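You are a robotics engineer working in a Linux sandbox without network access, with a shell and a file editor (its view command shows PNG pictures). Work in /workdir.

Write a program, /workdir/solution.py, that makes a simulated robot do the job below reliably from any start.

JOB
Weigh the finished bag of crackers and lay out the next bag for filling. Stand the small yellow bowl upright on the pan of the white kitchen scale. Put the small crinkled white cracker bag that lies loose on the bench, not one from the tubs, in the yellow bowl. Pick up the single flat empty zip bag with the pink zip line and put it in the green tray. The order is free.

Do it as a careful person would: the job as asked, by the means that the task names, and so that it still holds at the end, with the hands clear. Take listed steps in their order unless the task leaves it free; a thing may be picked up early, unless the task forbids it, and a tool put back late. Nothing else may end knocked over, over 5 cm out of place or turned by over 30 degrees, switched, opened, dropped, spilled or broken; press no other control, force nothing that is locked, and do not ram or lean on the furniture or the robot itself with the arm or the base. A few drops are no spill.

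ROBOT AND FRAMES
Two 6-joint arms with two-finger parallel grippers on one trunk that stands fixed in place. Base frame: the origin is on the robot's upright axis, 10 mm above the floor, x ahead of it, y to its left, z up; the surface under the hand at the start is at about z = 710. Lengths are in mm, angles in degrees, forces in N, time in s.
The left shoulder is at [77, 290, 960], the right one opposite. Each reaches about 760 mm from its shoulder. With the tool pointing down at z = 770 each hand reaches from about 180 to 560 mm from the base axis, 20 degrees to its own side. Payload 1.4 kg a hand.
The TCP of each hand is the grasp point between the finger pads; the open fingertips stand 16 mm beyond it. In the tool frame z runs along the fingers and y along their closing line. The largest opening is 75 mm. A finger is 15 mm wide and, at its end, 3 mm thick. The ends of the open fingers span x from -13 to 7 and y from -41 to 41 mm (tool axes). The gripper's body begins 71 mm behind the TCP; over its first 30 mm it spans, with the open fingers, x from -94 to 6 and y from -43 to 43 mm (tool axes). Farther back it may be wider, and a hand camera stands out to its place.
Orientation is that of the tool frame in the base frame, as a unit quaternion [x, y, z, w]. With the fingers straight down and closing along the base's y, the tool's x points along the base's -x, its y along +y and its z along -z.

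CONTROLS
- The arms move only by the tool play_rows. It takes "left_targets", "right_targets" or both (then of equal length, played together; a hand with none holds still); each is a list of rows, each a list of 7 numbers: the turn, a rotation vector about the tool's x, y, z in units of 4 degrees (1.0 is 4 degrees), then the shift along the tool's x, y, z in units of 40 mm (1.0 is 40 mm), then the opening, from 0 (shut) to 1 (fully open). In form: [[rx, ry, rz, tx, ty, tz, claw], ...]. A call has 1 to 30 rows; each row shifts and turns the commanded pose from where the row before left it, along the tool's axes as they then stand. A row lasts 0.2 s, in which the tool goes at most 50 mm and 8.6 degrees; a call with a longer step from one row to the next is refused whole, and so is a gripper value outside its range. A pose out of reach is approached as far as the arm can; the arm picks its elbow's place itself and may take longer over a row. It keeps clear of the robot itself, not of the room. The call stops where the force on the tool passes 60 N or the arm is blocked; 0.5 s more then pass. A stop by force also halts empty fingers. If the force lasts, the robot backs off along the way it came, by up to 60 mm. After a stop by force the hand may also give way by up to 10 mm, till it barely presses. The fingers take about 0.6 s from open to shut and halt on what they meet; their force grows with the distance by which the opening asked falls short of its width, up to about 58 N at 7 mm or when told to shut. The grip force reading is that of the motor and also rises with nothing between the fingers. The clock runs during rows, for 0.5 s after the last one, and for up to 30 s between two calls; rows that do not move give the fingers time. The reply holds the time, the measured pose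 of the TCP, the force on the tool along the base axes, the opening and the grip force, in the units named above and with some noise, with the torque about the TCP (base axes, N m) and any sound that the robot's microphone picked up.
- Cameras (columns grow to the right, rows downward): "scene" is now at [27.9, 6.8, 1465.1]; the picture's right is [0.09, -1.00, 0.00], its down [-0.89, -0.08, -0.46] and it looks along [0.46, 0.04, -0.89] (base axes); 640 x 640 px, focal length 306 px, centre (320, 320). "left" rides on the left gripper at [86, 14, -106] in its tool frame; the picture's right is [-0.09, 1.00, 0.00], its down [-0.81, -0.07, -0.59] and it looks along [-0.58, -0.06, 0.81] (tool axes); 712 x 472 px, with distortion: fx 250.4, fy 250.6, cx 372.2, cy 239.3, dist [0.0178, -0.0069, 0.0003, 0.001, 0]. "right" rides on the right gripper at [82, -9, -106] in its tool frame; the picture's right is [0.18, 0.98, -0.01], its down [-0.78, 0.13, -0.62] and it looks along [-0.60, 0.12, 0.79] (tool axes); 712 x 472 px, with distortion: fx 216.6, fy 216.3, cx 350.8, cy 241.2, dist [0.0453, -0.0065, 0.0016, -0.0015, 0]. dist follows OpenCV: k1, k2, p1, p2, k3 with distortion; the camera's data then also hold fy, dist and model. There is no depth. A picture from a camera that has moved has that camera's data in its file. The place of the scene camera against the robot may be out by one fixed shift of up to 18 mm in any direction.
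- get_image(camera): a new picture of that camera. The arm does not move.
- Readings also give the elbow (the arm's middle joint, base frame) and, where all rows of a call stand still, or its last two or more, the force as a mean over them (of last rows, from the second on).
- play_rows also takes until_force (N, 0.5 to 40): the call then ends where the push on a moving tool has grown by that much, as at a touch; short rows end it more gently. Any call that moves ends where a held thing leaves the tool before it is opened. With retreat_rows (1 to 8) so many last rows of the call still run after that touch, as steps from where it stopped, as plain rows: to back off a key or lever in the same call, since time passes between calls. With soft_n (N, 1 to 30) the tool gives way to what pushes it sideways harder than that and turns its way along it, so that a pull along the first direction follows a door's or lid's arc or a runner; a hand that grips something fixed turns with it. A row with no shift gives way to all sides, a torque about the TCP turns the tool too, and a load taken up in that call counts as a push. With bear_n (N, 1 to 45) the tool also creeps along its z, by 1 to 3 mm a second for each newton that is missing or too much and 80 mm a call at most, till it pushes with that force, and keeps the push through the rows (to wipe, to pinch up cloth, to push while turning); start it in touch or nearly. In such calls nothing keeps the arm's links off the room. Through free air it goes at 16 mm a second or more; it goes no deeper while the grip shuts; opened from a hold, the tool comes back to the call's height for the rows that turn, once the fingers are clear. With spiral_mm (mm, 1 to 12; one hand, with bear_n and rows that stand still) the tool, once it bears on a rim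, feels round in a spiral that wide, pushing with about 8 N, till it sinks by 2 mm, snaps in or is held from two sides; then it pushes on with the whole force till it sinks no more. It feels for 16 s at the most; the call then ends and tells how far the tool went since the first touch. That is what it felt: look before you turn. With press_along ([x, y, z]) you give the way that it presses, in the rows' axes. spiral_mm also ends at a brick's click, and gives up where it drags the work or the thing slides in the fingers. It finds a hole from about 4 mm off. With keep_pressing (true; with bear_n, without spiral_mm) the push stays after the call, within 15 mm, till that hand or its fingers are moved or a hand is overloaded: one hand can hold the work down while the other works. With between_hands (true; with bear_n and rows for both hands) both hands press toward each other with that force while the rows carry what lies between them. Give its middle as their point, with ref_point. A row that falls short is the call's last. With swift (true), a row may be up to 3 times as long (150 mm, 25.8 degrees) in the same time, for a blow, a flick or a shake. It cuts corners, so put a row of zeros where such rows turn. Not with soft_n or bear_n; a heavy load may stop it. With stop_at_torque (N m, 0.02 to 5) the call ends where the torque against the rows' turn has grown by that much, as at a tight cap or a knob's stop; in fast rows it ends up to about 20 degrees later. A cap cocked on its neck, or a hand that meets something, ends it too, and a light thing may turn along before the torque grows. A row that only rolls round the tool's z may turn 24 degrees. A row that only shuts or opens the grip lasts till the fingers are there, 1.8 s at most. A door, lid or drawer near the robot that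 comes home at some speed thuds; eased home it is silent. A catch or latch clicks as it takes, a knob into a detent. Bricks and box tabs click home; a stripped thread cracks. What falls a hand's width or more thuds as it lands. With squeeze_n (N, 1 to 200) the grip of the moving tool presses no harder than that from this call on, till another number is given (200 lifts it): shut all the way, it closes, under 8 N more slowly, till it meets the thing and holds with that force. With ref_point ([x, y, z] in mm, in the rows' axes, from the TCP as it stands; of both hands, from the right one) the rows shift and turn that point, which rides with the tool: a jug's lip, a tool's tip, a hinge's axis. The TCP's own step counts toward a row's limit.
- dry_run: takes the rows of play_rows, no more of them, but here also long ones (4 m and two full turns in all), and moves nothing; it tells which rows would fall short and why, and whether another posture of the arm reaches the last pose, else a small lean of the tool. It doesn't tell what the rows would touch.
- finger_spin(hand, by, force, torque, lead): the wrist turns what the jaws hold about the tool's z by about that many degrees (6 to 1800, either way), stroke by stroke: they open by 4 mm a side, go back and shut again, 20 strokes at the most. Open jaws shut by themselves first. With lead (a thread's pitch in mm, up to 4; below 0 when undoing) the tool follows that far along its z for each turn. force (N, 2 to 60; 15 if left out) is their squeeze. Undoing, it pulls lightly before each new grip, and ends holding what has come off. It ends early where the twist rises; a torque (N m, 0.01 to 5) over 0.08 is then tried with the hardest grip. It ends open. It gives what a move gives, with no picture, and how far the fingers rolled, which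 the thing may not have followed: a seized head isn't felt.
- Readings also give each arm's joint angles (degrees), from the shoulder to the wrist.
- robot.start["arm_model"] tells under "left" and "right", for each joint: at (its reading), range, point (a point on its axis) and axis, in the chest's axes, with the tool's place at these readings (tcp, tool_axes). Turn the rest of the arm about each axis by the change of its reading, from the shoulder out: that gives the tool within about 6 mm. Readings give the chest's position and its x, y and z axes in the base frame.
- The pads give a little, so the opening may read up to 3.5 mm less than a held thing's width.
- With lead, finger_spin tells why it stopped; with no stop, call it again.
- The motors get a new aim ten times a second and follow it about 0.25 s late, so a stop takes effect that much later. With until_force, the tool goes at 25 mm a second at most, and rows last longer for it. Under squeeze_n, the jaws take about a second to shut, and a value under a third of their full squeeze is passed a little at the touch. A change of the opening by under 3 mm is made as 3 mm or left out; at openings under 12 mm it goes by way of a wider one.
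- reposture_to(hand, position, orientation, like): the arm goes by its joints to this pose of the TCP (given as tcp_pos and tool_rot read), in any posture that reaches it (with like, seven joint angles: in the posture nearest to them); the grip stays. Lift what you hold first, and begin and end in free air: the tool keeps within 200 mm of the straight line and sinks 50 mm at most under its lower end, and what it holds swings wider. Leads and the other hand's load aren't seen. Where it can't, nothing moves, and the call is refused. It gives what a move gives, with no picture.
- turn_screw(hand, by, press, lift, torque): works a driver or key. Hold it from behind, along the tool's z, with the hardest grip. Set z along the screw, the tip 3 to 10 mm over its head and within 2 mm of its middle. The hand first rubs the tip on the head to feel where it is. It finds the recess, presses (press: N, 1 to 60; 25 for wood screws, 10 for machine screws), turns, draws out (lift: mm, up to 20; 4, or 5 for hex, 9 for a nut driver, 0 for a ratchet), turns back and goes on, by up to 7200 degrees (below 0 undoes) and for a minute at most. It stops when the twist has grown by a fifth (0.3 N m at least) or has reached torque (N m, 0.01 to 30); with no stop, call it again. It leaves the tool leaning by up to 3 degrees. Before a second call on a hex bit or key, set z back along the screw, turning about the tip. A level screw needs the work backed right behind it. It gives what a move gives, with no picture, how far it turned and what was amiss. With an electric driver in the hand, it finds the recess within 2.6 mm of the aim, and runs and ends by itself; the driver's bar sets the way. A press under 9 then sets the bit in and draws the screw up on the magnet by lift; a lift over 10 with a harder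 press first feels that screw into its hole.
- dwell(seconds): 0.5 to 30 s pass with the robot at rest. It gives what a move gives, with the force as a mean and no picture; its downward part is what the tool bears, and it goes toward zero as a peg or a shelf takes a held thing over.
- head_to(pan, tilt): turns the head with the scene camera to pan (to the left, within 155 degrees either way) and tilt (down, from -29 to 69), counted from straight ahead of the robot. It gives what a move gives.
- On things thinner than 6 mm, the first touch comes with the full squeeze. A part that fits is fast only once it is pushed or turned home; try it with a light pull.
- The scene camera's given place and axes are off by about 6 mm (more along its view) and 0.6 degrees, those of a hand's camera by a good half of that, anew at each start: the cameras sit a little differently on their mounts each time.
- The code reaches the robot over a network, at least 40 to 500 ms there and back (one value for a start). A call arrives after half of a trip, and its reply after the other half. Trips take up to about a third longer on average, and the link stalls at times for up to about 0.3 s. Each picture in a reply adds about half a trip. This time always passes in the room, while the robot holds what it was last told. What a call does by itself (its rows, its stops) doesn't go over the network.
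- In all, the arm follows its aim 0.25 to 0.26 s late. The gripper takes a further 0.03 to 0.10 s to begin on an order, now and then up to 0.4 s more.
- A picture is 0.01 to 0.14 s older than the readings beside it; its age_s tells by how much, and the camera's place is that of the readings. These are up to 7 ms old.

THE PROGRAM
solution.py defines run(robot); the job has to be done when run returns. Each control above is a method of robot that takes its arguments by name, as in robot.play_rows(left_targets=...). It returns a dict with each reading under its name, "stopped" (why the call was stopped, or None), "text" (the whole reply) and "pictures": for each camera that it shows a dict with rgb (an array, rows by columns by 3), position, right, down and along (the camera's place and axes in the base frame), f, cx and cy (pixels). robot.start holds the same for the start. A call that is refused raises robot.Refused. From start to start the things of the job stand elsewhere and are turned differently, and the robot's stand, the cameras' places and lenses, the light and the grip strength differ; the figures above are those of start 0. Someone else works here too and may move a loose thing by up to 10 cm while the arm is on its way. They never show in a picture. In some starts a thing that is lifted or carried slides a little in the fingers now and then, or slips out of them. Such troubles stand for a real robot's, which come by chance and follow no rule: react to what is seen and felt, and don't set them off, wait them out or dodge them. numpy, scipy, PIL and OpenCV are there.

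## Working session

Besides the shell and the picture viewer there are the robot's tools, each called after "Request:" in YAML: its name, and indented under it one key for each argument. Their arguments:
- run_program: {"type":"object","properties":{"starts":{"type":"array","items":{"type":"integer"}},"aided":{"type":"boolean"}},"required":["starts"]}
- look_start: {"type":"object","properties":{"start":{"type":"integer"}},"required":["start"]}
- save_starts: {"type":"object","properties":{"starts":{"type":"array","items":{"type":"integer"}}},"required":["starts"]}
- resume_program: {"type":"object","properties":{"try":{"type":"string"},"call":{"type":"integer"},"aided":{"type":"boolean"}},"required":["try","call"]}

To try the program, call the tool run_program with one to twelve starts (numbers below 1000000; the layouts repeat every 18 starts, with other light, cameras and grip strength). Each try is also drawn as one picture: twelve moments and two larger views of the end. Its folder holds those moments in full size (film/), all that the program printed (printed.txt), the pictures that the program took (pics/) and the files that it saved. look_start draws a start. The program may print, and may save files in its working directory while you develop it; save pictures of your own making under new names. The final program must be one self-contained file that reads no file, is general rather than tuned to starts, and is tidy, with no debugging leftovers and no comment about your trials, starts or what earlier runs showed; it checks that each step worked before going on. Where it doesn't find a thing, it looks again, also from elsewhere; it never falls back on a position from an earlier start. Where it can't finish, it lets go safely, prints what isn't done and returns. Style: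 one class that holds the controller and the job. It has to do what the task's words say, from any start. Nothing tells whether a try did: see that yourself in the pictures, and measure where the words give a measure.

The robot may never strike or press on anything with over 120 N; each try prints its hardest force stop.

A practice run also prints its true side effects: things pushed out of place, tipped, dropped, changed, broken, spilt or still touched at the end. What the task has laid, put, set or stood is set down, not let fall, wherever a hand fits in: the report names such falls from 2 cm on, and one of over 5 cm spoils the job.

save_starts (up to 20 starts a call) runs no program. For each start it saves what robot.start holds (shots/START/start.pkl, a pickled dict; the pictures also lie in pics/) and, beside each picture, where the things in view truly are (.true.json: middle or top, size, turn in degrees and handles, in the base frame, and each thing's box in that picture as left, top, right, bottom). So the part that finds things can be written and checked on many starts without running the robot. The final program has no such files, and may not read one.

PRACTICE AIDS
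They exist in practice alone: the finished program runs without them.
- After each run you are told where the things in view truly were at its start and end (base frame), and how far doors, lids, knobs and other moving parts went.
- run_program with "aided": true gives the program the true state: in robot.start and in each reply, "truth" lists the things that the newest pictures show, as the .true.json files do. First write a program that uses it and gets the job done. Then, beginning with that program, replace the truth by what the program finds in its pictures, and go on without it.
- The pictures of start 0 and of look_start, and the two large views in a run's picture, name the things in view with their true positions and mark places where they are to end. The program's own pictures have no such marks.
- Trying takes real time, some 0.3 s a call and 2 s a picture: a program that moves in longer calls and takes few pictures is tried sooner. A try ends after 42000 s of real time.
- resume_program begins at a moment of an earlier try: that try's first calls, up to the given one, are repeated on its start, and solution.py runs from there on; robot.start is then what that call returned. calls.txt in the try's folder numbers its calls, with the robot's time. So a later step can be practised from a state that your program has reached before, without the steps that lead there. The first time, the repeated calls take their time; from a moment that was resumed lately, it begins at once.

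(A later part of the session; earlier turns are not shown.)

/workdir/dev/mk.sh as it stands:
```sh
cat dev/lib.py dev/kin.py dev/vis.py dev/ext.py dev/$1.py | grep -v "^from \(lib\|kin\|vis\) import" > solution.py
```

```bash
cd /workdir && wc -l src/*.py && cat mk.sh && cat src/a_head.py && cat src/b_see.py
```

```text
   80 src/a_head.py
  500 src/b_see.py
  290 src/c_move.py
  209 src/d_job.py
   64 src/z_debug.py
 1143 total
#!/bin/sh
# sh mk.sh        -> debug build ; sh mk.sh final -> clean build ; sh mk.sh FILE -> debug + experiment
cd /workdir
if [ "$1" = final ]; then cat src/a_head.py src/b_see.py src/c_move.py src/d_job.py | grep -v '#DEV' > solution.py
else cat src/a_head.py src/b_see.py src/c_move.py src/d_job.py src/z_debug.py $1 > solution.py; fi
python3 -m py_compile solution.py
"""Weigh the finished bag of crackers and lay out the next zip bag.

The cameras keep a small map: the bench height, the pose and size of each thing, and the
error with which each camera's place is read. Every move is planned in that map, and the
job is a loop that looks at what is still undone and does the next step.
"""
from itertools import product
from types import SimpleNamespace

import cv2
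import numpy as np
from scipy.ndimage import map_coordinates
from scipy.spatial.transform import Rotation

SIDES = {"left": 1, "right": -1}
UP = np.array([0.0, 0.0, 1.0])
PLATE = np.array([(42, 0, 895), (113, 405, 8)])  # middle and half size of the trunk's shoulder plate
FULL_GAP = 75.0
FINGERTIP = 16.0
# A finger's outline as its camera sees it: tool z, the x of its back, its thickness.
FINGER = np.array([(-50, -50, 20.3), (-36, -41, 14.6), (-18, -29.5, 6.5), (2, -16, 2.6), (12, -9, 0.7)])

# A thing is the solid between two level rounded rectangles (length along its x, length
# along its y, corner radius, height). The first is the outline by which it is found.
SHAPES = {
    "tub": ((266, 266, 133, 237), (200, 200, 100, 0)),
    "bowl": ((142, 142, 71, 46.5), (96, 96, 48, 0)),
    "tray": ((349, 249, 38, 44), (317, 217, 22, 0)),
    "scale": ((219, 169, 18, 16.5), (216, 166, 18, 4)),
    "cracker bag": ((92, 62, 1, 10), (50, 25, 5, 19)),
    "zip bag": ((92, 62, 1, 1), (90, 60, 1, 0)),
}
BAGS = ("cracker bag", "zip bag")
GOALS = {"cracker bag": "bowl", "bowl": "scale", "zip bag": "tray"}
FLOORS = {"bowl": 9.0, "scale": 18.0, "tray": 4.0}
PAN_OFFSET = 18.0

# The opening with which a thing is approached, and the one at which it is let go.
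TAKE_GAP = {"cracker bag": 75.0, "bowl": 32.0, "zip bag": 28.0}
DROP_GAP = {"cracker bag": 64.0, "bowl": 32.0, "zip bag": 50.0}
# The room that the hand must keep from a thing, and the room that it would like.
ROOM = {"trunk": (3, 25), "bench": (18, 40), "tub": (12, 45), "tray": (4, 22), "scale": (2, 8),
        "bowl": (-15, 10), "cracker bag": (-20, 3)}

# The part of the bench that is searched, as a grid seen from above.
CELL = 3.0
GRID = np.stack(np.mgrid[120:930:CELL, -660:560:CELL], axis=-1)
HOVER, CLOSE, SLIDE = 85.0, 28.0, 85.0
CARRY = {"cracker bag": 52.0, "bowl": 20.0, "zip bag": 60.0}
CRACKER_GAP = 44.0
LEAST_HOLD = 0.4  # shut fingers read less than this when they are empty
LEAST_SCORE = 0.27
BLOOM = 0.35  # pixels by which a bright thing's edge spreads


class Job:
    def __init__(self, robot):
        self.robot = robot
        self.reading = robot.start
        self.gap = {hand: FULL_GAP for hand in SIDES}
        self.mount = {hand: np.zeros(3) for hand in SIDES}
        self.load = None
        self.slid = False
        self.known = set()
        self.handled = set()
        self.first_place = {}
        self.last_view = {}
        self.rough = {**dict.fromkeys(SHAPES, 0.3), "tub": 10.0, "tray": 3.0, "cracker bag": 0.7}
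        self.slot = {"bench": np.arange(1)}
        for name in ("scene", *SIDES, *SHAPES):
            used = sum(map(len, self.slot.values()))
            self.slot[name] = used + np.arange(8 if name in SHAPES else 6)
        self.state = np.zeros(sum(map(len, self.slot.values())))
        self.cov = np.eye(len(self.state))
        self.assume("bench", [715], [15])
        self.assume("scene", np.zeros(6), [10, 10, 10, 0.6, 0.6, 0.6])
        for name in SHAPES:
            size = self.slot[name][6:]
            self.cov[np.ix_(size, size)] = 1.5 ** 2 + 0.5 ** 2 * np.eye(2)

    # ---------------------------------------------------------------- geometry

    @staticmethod
    def turn(x=0.0, y=0.0, z=0.0):
        """The rotation matrix of a rotation vector given in degrees."""
        return cv2.Rodrigues(np.radians([x, y, z], dtype=float))[0]

    @staticmethod
    def degrees(rot):
        """The rotation vector of a rotation matrix, in degrees."""
        return np.degrees(Rotation.from_matrix(rot).as_rotvec())

    @staticmethod
    def beyond(ring, points):
        """How far points lie outside a rounded rectangle; negative within it."""
        length, width, radius = ring[:3]
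        a = np.abs(points[..., 0]) - length / 2 + radius
        b = np.abs(points[..., 1]) - width / 2 + radius
        return np.hypot(a.clip(0), b.clip(0)) + np.maximum(a, b).clip(max=0) - radius

    @staticmethod
    def contour(ring, count=80):
        """Evenly spaced points round a rounded rectangle, anticlockwise."""
        length, width, radius, height = ring
        angle = (np.arange(4)[:, None] + np.linspace(0.001, 0.999, 16)).ravel() * np.pi / 2
        out = np.c_[np.cos(angle), np.sin(angle)]
        path = out * radius + np.sign(out) * [length / 2 - radius, width / 2 - radius]
        path = np.r_[path, path[:1]]
        run = np.r_[0, np.linalg.norm(np.diff(path, axis=0), axis=1).cumsum()]
        at = np.linspace(0, run[-1], count, endpoint=False)
        return np.c_[np.interp(at, run, path[:, 0]), np.interp(at, run, path[:, 1]),
                     np.full(count, height)]

    # --------------------------------------------------------------------- map
    # A thing: x, y, height over the bench, two tilts, yaw, two sizes in percent.
    # A camera: the shift and the turn from its read place to its true one.

    def assume(self, name, values, spread):
        """Set the leading entries of a map item, forgetting what was known of them."""
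        index = self.slot[name][:len(values)]
        self.state[index] = values
        self.cov[index, :] = self.cov[:, index] = 0
        self.cov[index, index] = np.square(spread)

    def frame(self, name):
        """The middle of a thing's foot and its axes."""
        x, y, lift, tilt_x, tilt_y, yaw = self.state[self.slot[name][:6]]
        return np.array([x, y, self.state[0] + lift]), self.turn(tilt_x, tilt_y) @ self.turn(z=yaw)

    def placed(self, name, points):
        """Where points of a thing's shape are in the map."""
        foot, axes = self.frame(name)
        size = 1 + self.state[self.slot[name][6:]] / 100
        return foot + (points * [*size, size.mean()]) @ axes.T

    def outside(self, name, points):
        """How far points lie outside a thing's outline, seen from above."""
        foot, axes = self.frame(name)
        return self.beyond(SHAPES[name][0], (points[..., :2] - foot[:2]) @ axes[:2, :2])

    def holds(self, name):
        return self.load is not None and self.load.name == name

    def read_pose(self, hand):
        return (np.array(self.reading[f"{hand}_tcp_pos"], float),
                Rotation.from_quat(self.reading[f"{hand}_tool_rot"]).as_matrix())

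    def pose(self, hand):
        """The tool's pose in the map: its reading, corrected by what its camera saw."""
        pos, rot = self.read_pose(hand)
        error = self.state[self.slot[hand]]
        return pos + error[:3], self.turn(*error[3:]) @ rot

    @staticmethod
    def gripper(gap):
        """The corners of the two wedge-shaped fingers and of their rail, in tool axes."""
        finger = np.array([(x, gap / 2 + y, z) for back, thick, z in ((-5, 3, 16), (-94, 34, -60))
                           for x in (7, back) for y in (0, thick)], float)
        rail = np.array([(x, y, z) for z in (-58, -112) for x in (-94, -5) for y in (-50, 50)], float)
        return finger, finger * [1, -1, 1], rail

    # ---------------------------------------------------------------- pictures

    def eye(self, view):
        """A picture's camera place and axes in the map."""
        error = self.state[self.slot[view.camera]]
        turn = self.turn(*error[3:])
        return view.pivot + error[:3] + turn @ (view.place - view.pivot), turn @ view.axes

    def project(self, view, points):
        """The pixels of map points; those beside or behind the camera land far outside."""
        place, axes = self.eye(view)
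        local = (points - place) @ axes
        depth = np.maximum(local[..., 2], np.hypot(local[..., 0], local[..., 1]) / 8 + 1e-6)
        x, y = local[..., 0] / depth, local[..., 1] / depth
        k1, k2, p1, p2, k3 = view.dist
        r = np.minimum(x * x + y * y, view.widest)
        gain = 1 + r * (k1 + r * (k2 + r * k3))
        bent = (x * gain + 2 * p1 * x * y + p2 * (r + 2 * x * x),
                y * gain + 2 * p2 * x * y + p1 * (r + 2 * y * y))
        return np.stack(bent, axis=-1) * view.focal + view.centre

    def shadow(self, view, points, margin=0):
        """The pixels that a convex solid covers."""
        mask = np.zeros(view.white.shape, np.uint8)
        hull = cv2.convexHull(self.project(view, points).round().astype(np.int32))
        cv2.fillConvexPoly(mask, hull, 1)
        cv2.polylines(mask, [hull], True, 1, 2 * margin + 1)
        return mask > 0

    def silhouette(self, view, name, margin=0):
        points = np.concatenate([self.contour(ring) for ring in SHAPES[name]])
        return self.shadow(view, self.placed(name, points), margin)

    def from_above(self, view, image, height):
        """An image laid on a level plane over the bench, on the search grid."""
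        plane = np.dstack([GRID, np.full(GRID.shape[:2], self.state[0] + height)])
        pixels = self.project(view, plane).astype(np.float32)
        return cv2.remap(image.astype(np.float32), pixels, None, cv2.INTER_LINEAR)

    def picture(self, camera):
        """Take a picture, sort its colours and mark what the robot itself hides."""
        shot = self.robot.get_image(camera=camera)["pictures"][camera]
        rgb = cv2.GaussianBlur(np.asarray(shot["rgb"], np.float32), (0, 0), 0.8)
        red, green, blue = np.moveaxis(rgb, 2, 0)
        pale, bright = rgb.min(2), rgb.max(2)
        yellow = np.minimum(red, 1.3 * green) - blue
        place = pivot = np.array(shot["position"], float)
        tool = None
        if camera in SIDES:
            pivot, tool = self.read_pose(camera)
            place = place - tool @ self.mount[camera]
        focal = np.array([shot["f"], shot.get("fy", shot["f"])], float)
        centre = np.array([shot["cx"], shot["cy"]]) - 0.5
        view = SimpleNamespace(
            camera=camera, place=place, pivot=pivot, tool=tool, focal=focal, centre=centre,
            axes=np.array([shot["right"], shot["down"], shot["along"]], float).T,
            dist=shot.get("dist", np.zeros(5)), widest=1.1 * np.sum((centre / focal) ** 2),
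            white=(pale > 115) & (pale > 0.68 * bright),
            dull=pale < 85,
            yellow=(yellow > 70) & (yellow > 0.4 * bright),
            green=(green > 1.1 * red) & (green > 0.9 * blue) & (bright < 170) | (bright < 50),
            pink=((red + blue) / 2 - green) / (bright + 1),
            contrast={**dict.fromkeys(SHAPES, pale), "bowl": yellow, "tray": 4 * (green - 0.7 * red)},
            shade=np.log(rgb + 15))
        view.hidden = self.robot_shadow(view)
        return view

    def robot_shadow(self, view):
        """The pixels covered by the robot and by a bag that it holds."""
        cube = np.array(list(product((-1, 1), repeat=3)))
        solids = [PLATE[0] + cube * PLATE[1]] if view.camera == "scene" else []
        for hand in SIDES if view.camera == "scene" else [view.camera]:
            pos, rot = self.pose(hand)
            solids += [pos + part @ rot.T for part in self.gripper(self.reading[f"{hand}_finger_gap"])]
            if self.load and self.load.hand == hand and self.load.name in BAGS:
                solids.append(pos + ([0, 0, 14] + cube * [52, 46, 16]) @ rot.T)
            if view.camera == "scene":
                arm = [pos + rot @ [-44, 0, -110], pos + rot @ [-44, 0, -240],
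                       self.reading[f"{hand}_elbow"], [80, 300 * SIDES[hand], 960]]
                solids += [np.r_[a + 38 * cube, b + 38 * cube] for a, b in zip(arm, arm[1:])]
                solids.append(pos + ([50, 0, -108] + cube * [55, 28, 18]) @ rot.T)
        return np.any([self.shadow(view, solid, 5) for solid in solids], axis=0)

    def calibrate(self, hand, views):
        """Find how a hand's camera truly sits, from the outline of the open fingers."""
        z = np.arange(-45.0, 11, 4)[:, None] + [0, 0.5]
        back, thick = (np.interp(z, FINGER[:, 0], FINGER[:, k]) for k in (1, 2))
        half = self.reading[f"{hand}_finger_gap"] / 2
        lines = np.concatenate([np.stack(np.broadcast_arrays(x, side * y, z), axis=-1)
                                for side in (1, -1) for x, y in ((7.7, half + thick), (back, half))])
        offsets = np.mgrid[-11:12, -8:8.1:0.8, -12:13].reshape(3, -1).T
        score = np.zeros(len(offsets))
        for view in views:
            tangent = np.diff(self.project(view, view.pivot + lines @ view.tool.T), axis=1)[:, 0]
            normal = tangent[:, ::-1] * [-1, 1] / np.linalg.norm(tangent, axis=1)[:, None]
            pixels = self.project(view, view.pivot + (lines[:, 0] + offsets[:, None]) @ view.tool.T)
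            one, other = (cv2.remap(view.shade, np.float32(pixels + side * normal), None, cv2.INTER_LINEAR)
                          for side in (-1.2, 1.2))
            score += np.sqrt(np.linalg.norm(one - other, axis=2)).mean(1)
        self.mount[hand] += offsets[score.argmax()]

    # ---------------------------------------------------------- finding things

    def stencils(self, ring):
        """For each turn of an outline, its distance map on a patch of the grid."""
        cells = int(np.hypot(*ring[:2]) / 2 / CELL) + 6
        patch = np.stack(np.mgrid[-cells:cells + 1, -cells:cells + 1], axis=-1) * CELL
        step = 180 if ring[0] == ring[1] else 10 if ring[0] < 150 else 4
        for yaw in range(-90, 90, step):
            yield yaw, self.beyond(ring, patch @ self.turn(z=yaw)[:2, :2])

    @staticmethod
    def average(image, weights):
        """The weighted mean of an image round each of its cells."""
        kernel = (weights / max(np.abs(weights).sum(), 1e-6)).astype(np.float32)
        return cv2.filter2D(image, -1, kernel, borderType=cv2.BORDER_CONSTANT)

    def favour(self, view, name, xy, yaw):
        """How likely a place is for a thing, by where it was last seen."""
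        away = np.linalg.norm(xy - self.frame(name)[0][:2], axis=-1)
        if name not in self.known or self.holds(name):
            return np.full_like(away, 0.75 * view.wide)
        length, width = SHAPES[name][0][:2]
        twist = abs((yaw - self.state[self.slot[name][5]] + 90) % 180 - 90) * (length != width)
        near = view.wide | (away < (65 if name in BAGS else 170))
        return near * np.interp(np.hypot(away, twist), (0, 25, 55, 150, 200), (1, 0.95, 0.65, 0.6, 0.5))
< truncated lines 301-323 >
...= np.where(unseen, 0.6, np.where(colour, -1, ground))
        return self.from_above(view, inner, height), self.from_above(view, outer - 0.6, height) + 0.6

    def match_outline(self, view, name, colour, unseen):
        """Score maps for a rim that shows as an edge round a field of about one colour."""
        ring = SHAPES[name][0]
        shade = cv2.GaussianBlur(self.from_above(view, view.shade, ring[3]), (0, 0), 0.8)
        seen = cv2.erode(self.from_above(view, ~unseen, ring[3]), np.ones((7, 7)))
        slope = np.gradient(shade, axis=0) + 1j * np.gradient(shade, axis=1)
        field = (slope ** 2).sum(2)
        field = (seen * field / (np.abs(field) + 0.05 ** 2)).astype(np.complex64)
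        fill = self.from_above(view, np.where(colour | unseen, 0, -1), ring[3]) + 1
        scores = {}
        for yaw, depth in self.stencils(ring):
            normal = np.gradient(depth, CELL, axis=0) + 1j * np.gradient(depth, CELL, axis=1)
            rim = np.exp(-0.5 * ((depth + 1) / 3) ** 2) * normal ** 2
            rim /= np.abs(rim).sum()
            edge = sum(self.average(part(field).copy(), part(rim)) * np.abs(part(rim)).sum()
                       for part in (np.real, np.imag))
            scores[yaw] = edge / self.average(seen, np.abs(rim)).clip(0.5) * self.average(fill, depth < -40) ** 2
        return scores

    def pink_line(self, cells, pink):
        """How far the pinkest straight line through these cells stands out from the rest."""
        if len(cells) < 30:
            return 0.0
        best = 0.0
        for yaw in range(0, 180, 10):
            across = cells @ self.turn(z=yaw)[:2, 0]
            for shift in (0, 0.5):
                line = ((across - across.min()) / 5 + shift).astype(int)
                mean = np.bincount(line, pink - np.median(pink)) / np.bincount(line).clip(20)
                best = max(best, mean.max())
        return best

    def rest_height(self, name, xy):
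        """How high over the bench a thing would lie at that place."""
        goal = GOALS.get(name)
        if goal in self.known and self.outside(goal, xy) < -20:
            return self.state[self.slot[goal][2]] + FLOORS[goal]
        return 0.0

    def settle(self, view, name, spot, height):
        """The place and lift of a thing that was found on the plane at that height."""
        place = self.eye(view)[0] - self.state[0] * UP

        def sighted(lift):
            along = (place[2] - lift - SHAPES[name][0][3]) / (place[2] - height)
            return place[:2] + (spot.xy - place[:2]) * along

        lift, goal = 0.0, GOALS.get(name)
        if goal:
            lift = self.rest_height(name, sighted(self.state[self.slot[goal][2]] + FLOORS[goal]))
        return sighted(lift), lift

    def note(self, view, name, spot, height):
        """Enter a thing that was found on the plane at that height."""
        xy, lift = self.settle(view, name, spot, height)
        slot = self.slot[name]
        yaw = self.state[slot[5]] + (spot.yaw - self.state[slot[5]] + 90) % 180 - 90
        self.state[slot[[0, 1, 5]]] = *xy, yaw
        askew = name in self.handled and -45 < self.outside(GOALS[name], xy) < 50
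        if name not in self.known or name in self.handled or abs(lift - self.state[slot[2]]) > 3:
            self.assume(name, [*xy, lift, 0, 0, yaw], [30, 30, *([6, 6, 6] if askew else [0.6, 0.3, 0.3]), 20])
            view.before[slot] = self.state[slot]
        self.known.add(name)
        self.first_place.setdefault(name, xy)

    def spot_things(self, view):
        """Find the large things roughly; returns their names."""
        found, unseen = [], view.hidden
        for name, colour in (("bowl", view.yellow), ("tub", ~view.green),
                             ("scale", view.white), ("tray", view.green)):
            ring = SHAPES[name][0]
            height = ring[3] + self.state[self.slot[name][2]]
            scores = {}
            if name in ("bowl", "scale"):
                scores = self.match_colour(ring, *self.evidence(view, colour, unseen, height))
            elif view.camera == "scene" or name not in self.known:
                scores = self.match_outline(view, name, colour, unseen)
            if scores and not self.holds(name):
                spot = self.best_place(scores, {yaw: self.favour(view, name, GRID, yaw) for yaw in scores})
                view.__dict__.setdefault("spots", {})[name] = spot #DEV
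                if spot.score * spot.weight > LEAST_SCORE:
                    self.note(view, name, spot, height)
                    found.append(name)
            if name in self.known and name in ("bowl", "tub"):
                unseen = unseen | self.silhouette(view, name, 3)
        return found

    def spot_bags(self, view):
        """Find the two loose bags roughly, telling them apart by the pink zip line."""
        cover = {name: self.silhouette(view, name, 3) & (name in self.known)
                 for name in SHAPES if name not in BAGS}
        unseen = view.hidden | (cover["tub"] | cover["scale"]) & ~cover["bowl"]
        holders = cover["bowl"] | cover["tray"]
        ground = np.where(cover["bowl"] | (holders | view.green) & view.dull, 1, 0 if view.wide else 0.4)
        inner, outer = self.evidence(view, view.white, unseen, 5, holders, ground)
        white = cv2.morphologyEx(inner, cv2.MORPH_CLOSE, np.ones((5, 5))) > 0.9
        pink = self.from_above(view, view.pink, 5)
        ring, spots = SHAPES["zip bag"][0], []
        weights = {yaw: np.maximum(*(self.favour(view, name, GRID, yaw) for name in BAGS))
                   for yaw, _ in self.stencils(ring)}
        while len(spots) < 5:
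            spot = self.best_place(self.match_colour(ring, inner, outer), weights)
            if spot.score * spot.weight < LEAST_SCORE / 3:
                break
            taken = self.beyond(ring, (GRID - spot.xy) @ self.turn(z=spot.yaw)[:2, :2]) < 4
            spot.pink = self.pink_line(GRID[taken & white], pink[taken & white])
            spots.append(spot)
            inner[taken] = inner[taken].clip(max=0)
            outer[taken] = outer[taken].clip(np.interp(spot.score, (0.25, 0.4), (-1, 0.8)))
        view.bags = spots #DEV

        def merit(name, spot):
            if spot is None:
                return LEAST_SCORE
            within = any(other in self.known and self.outside(other, spot.xy) < -45 for other in FLOORS)
            if (within and name not in self.handled) or self.holds(name):
                return 0.0
            levels = (0.009, 0.026) if view.camera == "scene" else (0.025, 0.065)
            look = np.interp(spot.pink, levels, (0.45, 2.5) if name == "zip bag" else (1.0, 0.2))
            if not view.wide and name == "zip bag":
                look = max(look, 0.9)  # a finger may hide the line
            value = spot.score * look * self.favour(view, name, spot.xy, spot.yaw)
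            # The bowl's floor can shine white, so a bag seen anywhere else comes first.
            return min(value, 1.2 * LEAST_SCORE) if self.outside("bowl", spot.xy) < -35 else value

        pairs = [(a, b) for a, b in product([None, *spots], repeat=2) if a is None or a is not b]
        best = max(pairs, key=lambda pair: sum(map(merit, BAGS, pair)))
        found = {name: spot for name, spot in zip(BAGS, best) if spot}
        for name, spot in found.items():
            self.note(view, name, spot, 5)
        return list(found)

    # --------------------------------------------------------- fitting the map

    def edges(self, view, name, blocked, span):
        """Points of a thing's outline, each with the nearby image edge and its normal."""
        rings = SHAPES[name] if name == "tub" else SHAPES[name][:1]
        loops = [self.contour(ring) for ring in rings]
        points = np.concatenate(loops)
        chord = np.concatenate([np.roll(loop, -1, 0) - np.roll(loop, 1, 0) for loop in loops])
        pixels = self.project(view, self.placed(name, points))
        tangent = self.project(view, self.placed(name, points + chord / 20)) - pixels
        normal = tangent[:, ::-1] * [-1, 1] / (np.linalg.norm(tangent, axis=1)[:, None] + 1e-9)
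        steps = np.arange(-span - 2.5, span + 2.6, 0.5)
        probes = pixels[:, None] + normal[:, None] * steps[:, None]
        profile = map_coordinates(view.contrast[name], probes.T[::-1], order=1, mode="nearest").T
        drop, steps = profile[:, :-4] - profile[:, 4:], steps[2:-2]
        peak = (drop * np.exp(-0.5 * (steps / span) ** 2))[:, 3:-3].argmax(1)[:, None] + np.arange(7)
        drop = np.take_along_axis(drop, peak, 1)
        weight = (drop - drop[:, 3:4] / 2).clip(0) + 1e-6
        edge = pixels + normal * (np.average(steps[peak], 1, weight)[:, None] - BLOOM)
        good = drop[:, 3] > 15
        checks = [(blocked, at + side * normal) for at in (pixels, edge) for side in (-2, 2)]
        if name != "tray":
            checks.append((self.silhouette(view, name), pixels + 2 * normal))
        for mask, at in checks:
            good &= map_coordinates(mask.view(np.uint8), at.T[::-1], order=0, cval=1) == 0
        return points[good], edge[good], normal[good]

    def misfit(self, view, name, points, edge, normal):
        return ((self.project(view, self.placed(name, points)) - edge) * normal).sum(1)

    def fit(self, view, names):
        """A Kalman update of the map from the outlines of the things in a picture.

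        Each thing gets as much slack as it is seen to have moved by, so that one that was
        pushed does not drag the others or the camera along.
        """
        slack = np.zeros(len(self.state))
        lying = [self.slot[name][[0, 1, 5]] for name in names if not self.holds(name)]
        for index in lying:
            slack[index] = 30 ** 2
        for span in (12, 9, 6, 5, 4, 3, 3, 3):
            trust = np.linalg.inv(self.cov + np.diag(slack))
            info, pull = trust.copy(), trust @ (view.before - self.state)
            cover = {name: self.silhouette(view, name, 1) for name in self.known}
            for name in names:
                fronts = {"bowl": (), "tub": ("scale",), "tray": ("tub",)}.get(name, SHAPES)
                blocked = np.any([view.hidden] + [cover[other] for other in fronts
                                                  if other != name and other in cover], axis=0)
                found = self.edges(view, name, blocked, span / 2 + 1 if view.camera == "scene" else span)
                if len(found[0]) < 8:
                    continue
                miss = self.misfit(view, name, *found)
                slopes = np.zeros((len(miss), len(self.state)))
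                for index in np.r_[0, self.slot[view.camera], self.slot[name]]:
                    self.state[index] += 0.01
                    slopes[:, index] = (self.misfit(view, name, *found) - miss) / 0.01
                    self.state[index] -= 0.01
                noise = 0.3 + self.rough[name] * np.linalg.norm(slopes[:, self.slot[name][:3]], axis=1)
                weight = 0.2 / noise ** 2 / (1 + (miss / (noise * span / 2)) ** 2)
                info += slopes.T * weight @ slopes
                pull -= slopes.T * weight @ miss
            self.state += np.linalg.solve(info, pull)
            moved = slack * (trust @ (self.state - view.before))
            for index in lying:
                slack[index] = np.mean(moved[index] ** 2) + 0.1
        self.cov = np.linalg.inv(info)

    def drift(self, hand):
        """A hand's reading error changes with the arm's posture."""
        pos, rot = self.read_pose(hand)
        change = 1.0
        if hand in self.last_view:
            old_pos, old_rot = self.last_view[hand]
            change = np.linalg.norm(pos - old_pos) / 400 + np.linalg.norm(self.degrees(rot @ old_rot.T)) / 100
        self.last_view[hand] = pos, rot
        self.cov[self.slot[hand], self.slot[hand]] += np.clip(change, 0.02, 1) * np.repeat([6.0, 2.5], 3) ** 2

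    def find_display(self, view):
        """Turn the scale's x toward the end with its display and button."""
        strip = np.array(list(product(range(72, 96, 3), range(-64, 65, 4), [17])), float)
        shades = []
        for end in (1, -1):
            pixels = self.project(view, self.placed("scale", strip * [end, 1, 1])).T[::-1]
            free = map_coordinates((view.hidden | view.yellow).view(np.uint8), pixels, order=0, cval=1) == 0
            if free.mean() < 0.7:
                return
            shades.append(np.percentile(map_coordinates(view.contrast["scale"], pixels, order=1)[free], 15))
        if shades[1] < 0.93 * shades[0]:
            self.state[self.slot["scale"][5]] += 180

    def follow_bowl(self, view):
        """Fit how the held bowl has swung about the fingers, with the rest of the map fixed."""
        grip, cov, index = self.load, self.cov, self.slot["bowl"][:6]
        pos, rot = self.pose(grip.hand)
        self.carry_along()
        swing = 6 * np.c_[np.radians(np.cross(np.eye(3), self.frame("bowl")[0] - pos)), np.eye(3)]
        self.cov = 1e-4 * np.eye(len(cov))
        self.cov[np.ix_(index, index)] = swing.T @ swing + np.eye(6)
        view.before = self.state.copy()
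        self.fit(view, ["bowl"])
        self.cov = cov
        foot, axes = self.frame("bowl")
        grip.offset, grip.axes = (pos - foot) @ axes, axes.T @ rot

    def carry_along(self):
        """Enter the load at the place where the hand now has it."""
        foot, axes = self.held_frame()
        angles = np.degrees([np.arcsin(-axes[1, 2]), np.arcsin(axes[0, 2]), np.arctan2(axes[1, 0], axes[0, 0])])
        self.assume(self.load.name, [*(foot - self.state[0] * UP), *angles], np.full(6, 15))

    def look(self, camera, wide=False):
        """Take a picture and bring the map up to date; view.seen names what it shows.

        Only a wide look searches the whole bench. If the camera's place turns out to have
        been well off, the picture is read again from the better one.
        """
        if camera in SIDES:
            self.drift(camera)
        if self.load:
            self.carry_along()
        view = self.picture(camera)
        view.wide = wide
        state, cov, known = self.state.copy(), self.cov, self.known
        things = np.concatenate([self.slot[name] for name in SHAPES])
        for _ in range(3):
            self.state[things], self.cov, self.known = state[things], cov.copy(), set(known)
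            view.before, guess = state.copy(), self.state[self.slot[camera]]
            view.seen = self.spot_things(view) + self.spot_bags(view)
            self.fit(view, [name for name in view.seen
                            if name not in BAGS or self.state[self.slot[name][2]] < 3])
            if np.linalg.norm((self.state[self.slot[camera]] - guess) * np.repeat([1, 5], 3)) < 12:
                break
        if "scale" in view.seen and "bowl" not in self.handled:
            self.find_display(view)
        return view
```

```bash
cd /workdir && cat src/c_move.py
```

```text
    # ------------------------------------------------------------------ moving

    def tool(self, yaw, pitch=0.0, roll=0.0):
        """Fingers down, turned by yaw, leaning sideways by roll and pointing ahead by pitch."""
        return self.turn(z=yaw) @ self.turn(y=180) @ self.turn(x=roll) @ self.turn(y=-pitch)

    def rows(self, hand, poses, step):
        """The rows that take a hand from where it is through these poses of the map."""
        pos, rot = self.read_pose(hand)
        error = self.state[self.slot[hand]]
        rows = []
        for goal_pos, goal_rot in poses:
            shift = goal_pos - error[:3] - pos
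            twist = self.degrees(rot.T @ self.turn(*error[3:]).T @ goal_rot)
            count = 1 + int(max(np.linalg.norm(shift), 5 * np.linalg.norm(twist)) / step)
            for _ in range(count):
                row = [*twist / count / 4, *shift @ rot / count / 40, self.gap[hand] / FULL_GAP]
                rows.append([float(value) for value in row])
                rot = rot @ self.turn(*twist / count)
            pos = pos + shift
        return rows

    def play(self, hand, rows, **options):
        for first in range(0, len(rows), 30):
            self.reading = self.robot.play_rows(**{f"{hand}_targets": rows[first:first + 30]}, **options)
            if self.reading["stopped"]:
                raise RuntimeError(f"the {hand} hand stopped: {self.reading['stopped']}")

    def move(self, hand, pos, rot, step=30.0, within=8.0, rounds=5):
        """Go straight to a pose, and make up for the soft joints' lag till it is that near."""
        for _ in range(rounds):
            self.play(hand, self.rows(hand, [(pos, rot)], step))
            here, axes = self.pose(hand)
            if max(np.linalg.norm(pos - here), 2 * np.linalg.norm(self.degrees(rot @ axes.T))) < within:
                return
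        if np.linalg.norm(pos - here) > within + 12:
            raise RuntimeError(f"the {hand} hand does not get to its pose")

    def rise(self, hand, height, step=15.0):
        """Go straight up, if need be, to that height over the bench."""
        pos, rot = self.pose(hand)
        if pos[2] < self.state[0] + height - 8:
            self.move(hand, np.r_[pos[:2], self.state[0] + height], rot, step)

    def finger_rows(self, hand, gap, stages):
        """The rows that take the fingers to an opening while the tool stands still."""
        gaps = [*np.linspace(self.gap[hand], gap, stages + 1)[1:], gap]
        self.gap[hand] = gap
        return [[0, 0, 0, 0, 0, 0, float(each) / FULL_GAP] for each in gaps]

    def fingers(self, hand, gap, stages=1, squeeze=200):
        self.play(hand, self.finger_rows(hand, gap, stages), squeeze_n=squeeze)

    def press(self, hand, force, pos, rot, gap):
        """Bear straight down with that force; keeping it up, go to a pose and then to an opening."""
        options = {"bear_n": force, "press_along": (-rot[2]).tolist(), "squeeze_n": 200}
        self.play(hand, self.finger_rows(hand, self.gap[hand], 13), **options)
        rows = self.rows(hand, [(np.r_[pos[:2], self.pose(hand)[0][2]], rot)], 8)
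        rows += self.finger_rows(hand, self.gap[hand], 5) + self.finger_rows(hand, gap, 4)
        self.play(hand, rows, **options)

    def between(self, start, end, count):
        """Evenly spaced poses on the straight way from one pose to another."""
        twist = self.degrees(end[1] @ start[1].T)
        return [(start[0] + part * (end[0] - start[0]), self.turn(*part * twist) @ start[1])
                for part in np.arange(1, count + 1) / count]

    def route(self, hand, pos, rot, then=()):
        """The poses by which a hand gets to a pose, round the tub and the trunk, or None."""
        start, end = self.pose(hand), (pos, rot)
        middle, half = self.between(start, end, 2)[0]
        for ahead, higher in ((0, 0), (-40, 0), (50, 0), (-80, 0), (100, 20), (-120, 20), (0, 70)):
            via = (middle + [ahead, 0, higher], half)
            way = [start] + self.between(start, via, 8) + self.between(via, end, 8)
            rooms = self.room(hand, *map(np.array, zip(*way)), self.gap[hand])
            poses = [via, end] if ahead or higher else [end]
            if all(rooms[name].min() >= min(ROOM[name][0] + 15, rooms[name][0] - 3, rooms[name][-1] - 3)
                   for name in {"tub", "trunk"} & set(rooms)) and self.reaches(hand, [*poses, *then]):
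                return poses
        return None

    def travel(self, hand, pos, rot, within=8.0):
        poses = self.route(hand, pos, rot)
        if not poses:
            raise RuntimeError(f"the {hand} hand has no clear way")
        for pose in poses:
            self.move(hand, *pose, within=within)

    def park(self, hand):
        """Take a hand up and out to its side, clear of the work and of the head's view."""
        rest = np.array([270.0, 460.0 * SIDES[hand], 1000.0])
        if np.linalg.norm(self.pose(hand)[0] - rest) > 60:
            self.rise(hand, 105)
            self.travel(hand, rest, self.tool(0), within=40)

    # ---------------------------------------------------------------- planning

    def wrist(self, hand, pos, rot):
        """For tool poses: the wrist motor's place and way, the arm's stretch and the hand's twist."""
        centre = pos + rot @ [-44, 0, -166]
        out = (centre - [60, 300 * SIDES[hand], 0]) * [1, 1, 0]
        out /= np.linalg.norm(out, axis=1)[:, None]
        side = np.cross(UP, out)
        motor = np.cross(rot[:, :, 2], side)
        motor /= np.linalg.norm(motor, axis=1)[:, None]
        shoulder = [60, 300 * SIDES[hand], 960] + 20 * out
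        stretch = np.linalg.norm(centre + 74 * np.cross(motor, side) - shoulder, axis=1)
        twist = np.degrees(np.arccos(np.sum(-motor * rot[:, :, 0], axis=1).clip(-1, 1)))
        return centre, motor, stretch, twist

    def room(self, hand, pos, rot, gap):
        """For tool poses: the least distance from hand, wrist and camera to each thing."""
        part = np.linspace(0, 1, 12)[:, None, None]
        points = [(solid[:4] + part * (solid[4:] - solid[:4])).reshape(-1, 3) for solid in self.gripper(gap)]
        balls = np.array([(-44, 0, z, 36) for z in range(-120, -261, -20)] + [(85, 0, -108, 34)])
        local = np.concatenate(points + [balls[:, :3]])
        centre, motor = self.wrist(hand, pos, rot)[:2]
        world = np.concatenate([pos[:, None] + local @ rot.transpose(0, 2, 1), (centre + 72 * motor)[:, None]], 1)
        radius = np.r_[np.zeros(len(local) - len(balls)), balls[:, 3], 36]
        plate = (np.abs(world - PLATE[0]) - PLATE[1]).clip(0)
        rooms = {"trunk": (np.linalg.norm(plate, axis=2) - radius).min(1)}
        rooms["bench"] = (world[..., 2] - radius)[:, radius > 0].min(1) - self.state[0]
        for name in self.known & set(ROOM):
            foot, axes = self.frame(name)
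            at = (world - foot) @ axes
            low, high = sorted(SHAPES[name], key=lambda ring: ring[3])
            level = ((at[..., 2] - low[3]) / (high[3] - low[3])).clip(0, 1)
            beside = (1 - level) * self.beyond(low, at) + level * self.beyond(high, at)
            if name in ("bowl", "tray"):
                within = np.where(radius > 0, np.abs(beside), -beside) - 5
                beside = np.where(self.outside(name, pos)[:, None] < -20, within, beside)
            over = at[..., 2] - high[3]
            apart = np.hypot(beside.clip(0), over.clip(0)) + np.maximum(beside, over).clip(max=0)
            rooms[name] = (apart - radius).min(1)
        return rooms

    def strain(self, hand, name, pos, rot, gap):
        """For tool poses at a thing: a cost for tight room and reach, infinite past their limits."""
        worst = np.zeros(len(pos))
        for shift in (0, -HOVER * rot[:, :, 2], 75 * UP):
            stretch, twist = self.wrist(hand, pos + shift, rot)[2:]
            cost = (np.maximum(stretch - 465, 230 - stretch).clip(0) / 25) ** 2 + (twist / 75) ** 4
            cost[(stretch > 508) | (twist > 108)] = np.inf
            fit = np.isfinite(cost + worst)
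            for other, room in self.room(hand, (pos + shift)[fit], rot[fit], gap).items():
                if other != name and (name, other) != ("bowl", "cracker bag"):
                    least, liked = ROOM[other]
                    cost[fit] += np.where(room < least, np.inf, 8 * ((liked - room).clip(0) / (liked - least)) ** 2)
            worst = np.maximum(worst, cost)
        return worst

    def grips(self, name, slide):
        """The ways to hold a thing: a cost, and the tool's place and axes in the thing's frame."""
        if slide:
            for along, across, yaw, pitch, roll in product(
                    (0, -17, 17, -33, 33), (0, -18, 18), range(0, 360, 24), (10, 26), (0, -22, 22)):
                rot = self.tool(yaw, pitch, roll)
                cost = (along / 30) ** 2 + (across / 15) ** 2 + (pitch / 30) ** 2 + abs(roll) / 30
                yield cost, [along, across, 1] - rot @ [5, 0, FINGERTIP], rot
        elif name == "cracker bag":
            for flip, skew, pitch, along in product(
                    (0, 180), (0, -8, 8, -14, 14), (0, 12, 24, 34), (0, -12, 12)):
                rot = self.tool(flip + skew, pitch)
                cost = (skew / 6) ** 2 + abs(along) / 6 + ((pitch - 10) / 16) ** 2
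                yield cost, [along, 0, 2 - rot[2] @ [7, 0, FINGERTIP]], rot
        elif name == "bowl":
            for bearing, side, pitch in product(range(0, 360, 15), (1, -1), (0, 12, 24)):
                out = self.turn(z=bearing)[:, 0]
                cost = (pitch / 16) ** 2
                if "cracker bag" in self.known:
                    cost += max(8 - self.outside("cracker bag", self.placed("bowl", 42 * out)), 0) / 4
                yield cost, 63 * out + 40 * UP, self.tool(bearing - 90 * side, pitch, 30 * side)
        elif not self.caught(name):
            for along, across, yaw, pitch in product(
                    (0, -11, 11, -22, 22), (0, -11, 11), range(0, 360, 15), (3, 12, 20, 28)):
                rot = self.tool(yaw, pitch)
                cost = (along / 16) ** 2 + (across / 10) ** 2 + abs(yaw % 180 - 90) / 18 + ((pitch - 11) / 10) ** 2
                yield cost, [along, across, 1] - rot @ [5, 0, FINGERTIP], rot

    def caught(self, name):
        """Whether a bag lies partly under the tray."""
        edge = self.placed(name, self.contour(SHAPES[name][0]))
        return self.outside("tray", edge).min() < -26 and self.outside("tray", edge).max() > 0

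    def off_bench(self, place):
        """How far a place lies off the ground between the things, where there is sure to be bench."""
        hull = cv2.convexHull(np.float32(list(self.first_place.values())))
        return max(-cv2.pointPolygonTest(hull, place[:2].tolist(), True), 0)

    def way_out(self, name):
        """The shift that brings a thing best into the open and into easy reach."""
        foot = self.frame(name)[0]

        def ease(way):
            room = min(self.outside(other, foot + way) for other in self.known - {name})
            return min(room, 90) - abs(foot[0] + way[0] - 400) / 4 - 3 * self.off_bench(foot + way)

        return max((SLIDE * self.turn(z=bearing)[:, 0] for bearing in range(0, 360, 15)), key=ease)

    def pan(self):
        return self.placed("scale", np.array([-PAN_OFFSET, 0, FLOORS["scale"]]))

    def endings(self, name):
        """The ways that a thing may come to lie at its goal: costs, feet, axes and the hand's lean."""
        if name == "bowl":
            feet = [(0, self.pan())]
        elif name == "cracker bag":
            feet = [(0, self.placed("bowl", FLOORS["bowl"] * UP))]
        else:
            spots = np.array(list(product((0, -50, 50, -95, 95), (0, -48, 48), [FLOORS["tray"] + 5])))
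            feet = [(np.sum((spot[:2] / [70, 40]) ** 2) + self.off_bench(foot) / 15, foot)
                    for spot, foot in zip(spots, self.placed("tray", spots))]
        leans = [0] if name == "bowl" else [0, -12, 12] if name == "cracker bag" else [0, -10, 10, -20]
        ways = [(cost + abs(lean) / 8, foot + abs(lean) / 4 * UP, self.turn(z=yaw), self.turn(y=lean))
                for (cost, foot), lean, yaw in product(feet, leans, range(0, 360, 15))]
        return tuple(map(np.array, zip(*ways)))

    def puts(self, grip, rot, endings):
        """The tool poses that set a gripped thing down, with their costs, coming from rot."""
        cost, feet, axes, leans = endings
        pos, rots = feet + axes @ grip.offset, axes @ grip.axes @ leans
        swing = np.linalg.norm(self.degrees(rots @ rot.T), axis=1)
        pos, rots, cost = (array[swing < 150] for array in (pos, rots, cost + (swing / 70) ** 2))
        return cost + self.strain(grip.hand, grip.name, pos, rots, DROP_GAP[grip.name]), pos, rots

    def reaches(self, hand, poses):
        """Whether the robot itself says that the hand can go through these poses."""
        try:
            reply = self.robot.dry_run(**{f"{hand}_targets": self.rows(hand, poses, 120)})
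        except self.robot.Refused:
            return False
        return "fall short" not in reply["text"]

    def plans(self, name, hand, slide, bound):
        """The grips by which a hand can take a thing and bring it away, at less than that cost."""
        ways = [way for way in self.grips(name, slide) if way[0] < bound]
        if not ways:
            return
        cost, offsets, turns = map(np.array, zip(*ways))
        foot, axes = self.frame(name)
        pos, rots, endings = foot + offsets @ axes.T, axes @ turns, self.endings(name)
        gap = 0.0 if slide else TAKE_GAP[name]
        swing = np.linalg.norm(self.degrees(rots @ self.pose(hand)[1].T), axis=1)
        cost += self.strain(hand, name, pos, rots, gap) + swing.clip(max=30) / 30
        if slide:
            cost += self.strain(hand, name, pos + self.way_out(name), rots, gap)
        for k in np.argsort(cost)[:25 if name == "zip bag" else None]:
            if not cost[k] < bound:
                break
            grip = SimpleNamespace(hand=hand, name=name, offset=offsets[k], axes=turns[k], gap=gap,
                                   slide=slide, awkward=cost[k] > 6)
            grip.cost = cost[k] + (0 if slide else self.puts(grip, rots[k], endings)[0].min())
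            if grip.cost < bound:
                bound = min(bound, grip.cost + 1.5)
                yield grip

    def best_grip(self, name, hands, slide):
        """The cheapest grip to which one of these hands has a way, or None."""
        found = []
        for hand in hands:
            found += self.plans(name, hand, slide, min((grip.cost + 1.5 for grip in found), default=np.inf))
        for grip in sorted(found, key=lambda grip: grip.cost)[:25]:
            pos, rot = self.grip_pose(grip)
            if self.route(grip.hand, pos - HOVER * rot[:, 2], rot, then=[(pos, rot)]):
                return grip
        return None

    def plan(self, name, hands):
        """How to take hold of a thing. A zip bag that lies awkwardly is slid into the open first."""
        grip = self.best_grip(name, hands, slide=False)
        if name == "zip bag" and (not grip or grip.awkward and not self.slid):
            grip = self.best_grip(name, hands, slide=True) or grip
        if not grip:
            raise RuntimeError(f"no hand has a clear way to take the {name} to the {GOALS[name]}")
        return grip

    def grip_pose(self, grip):
        foot, axes = self.frame(grip.name)
        return foot + axes @ grip.offset, axes @ grip.axes

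    def cramped(self, grip):
        """Whether a grip has no room any more, where the thing lies now."""
        pos, rot = self.grip_pose(grip)
        return np.isinf(self.strain(grip.hand, grip.name, pos[None], rot[None], grip.gap)[0])

    def held_frame(self):
        pos, rot = self.pose(self.load.hand)
        axes = rot @ self.load.axes.T
        return pos - axes @ self.load.offset, axes
```

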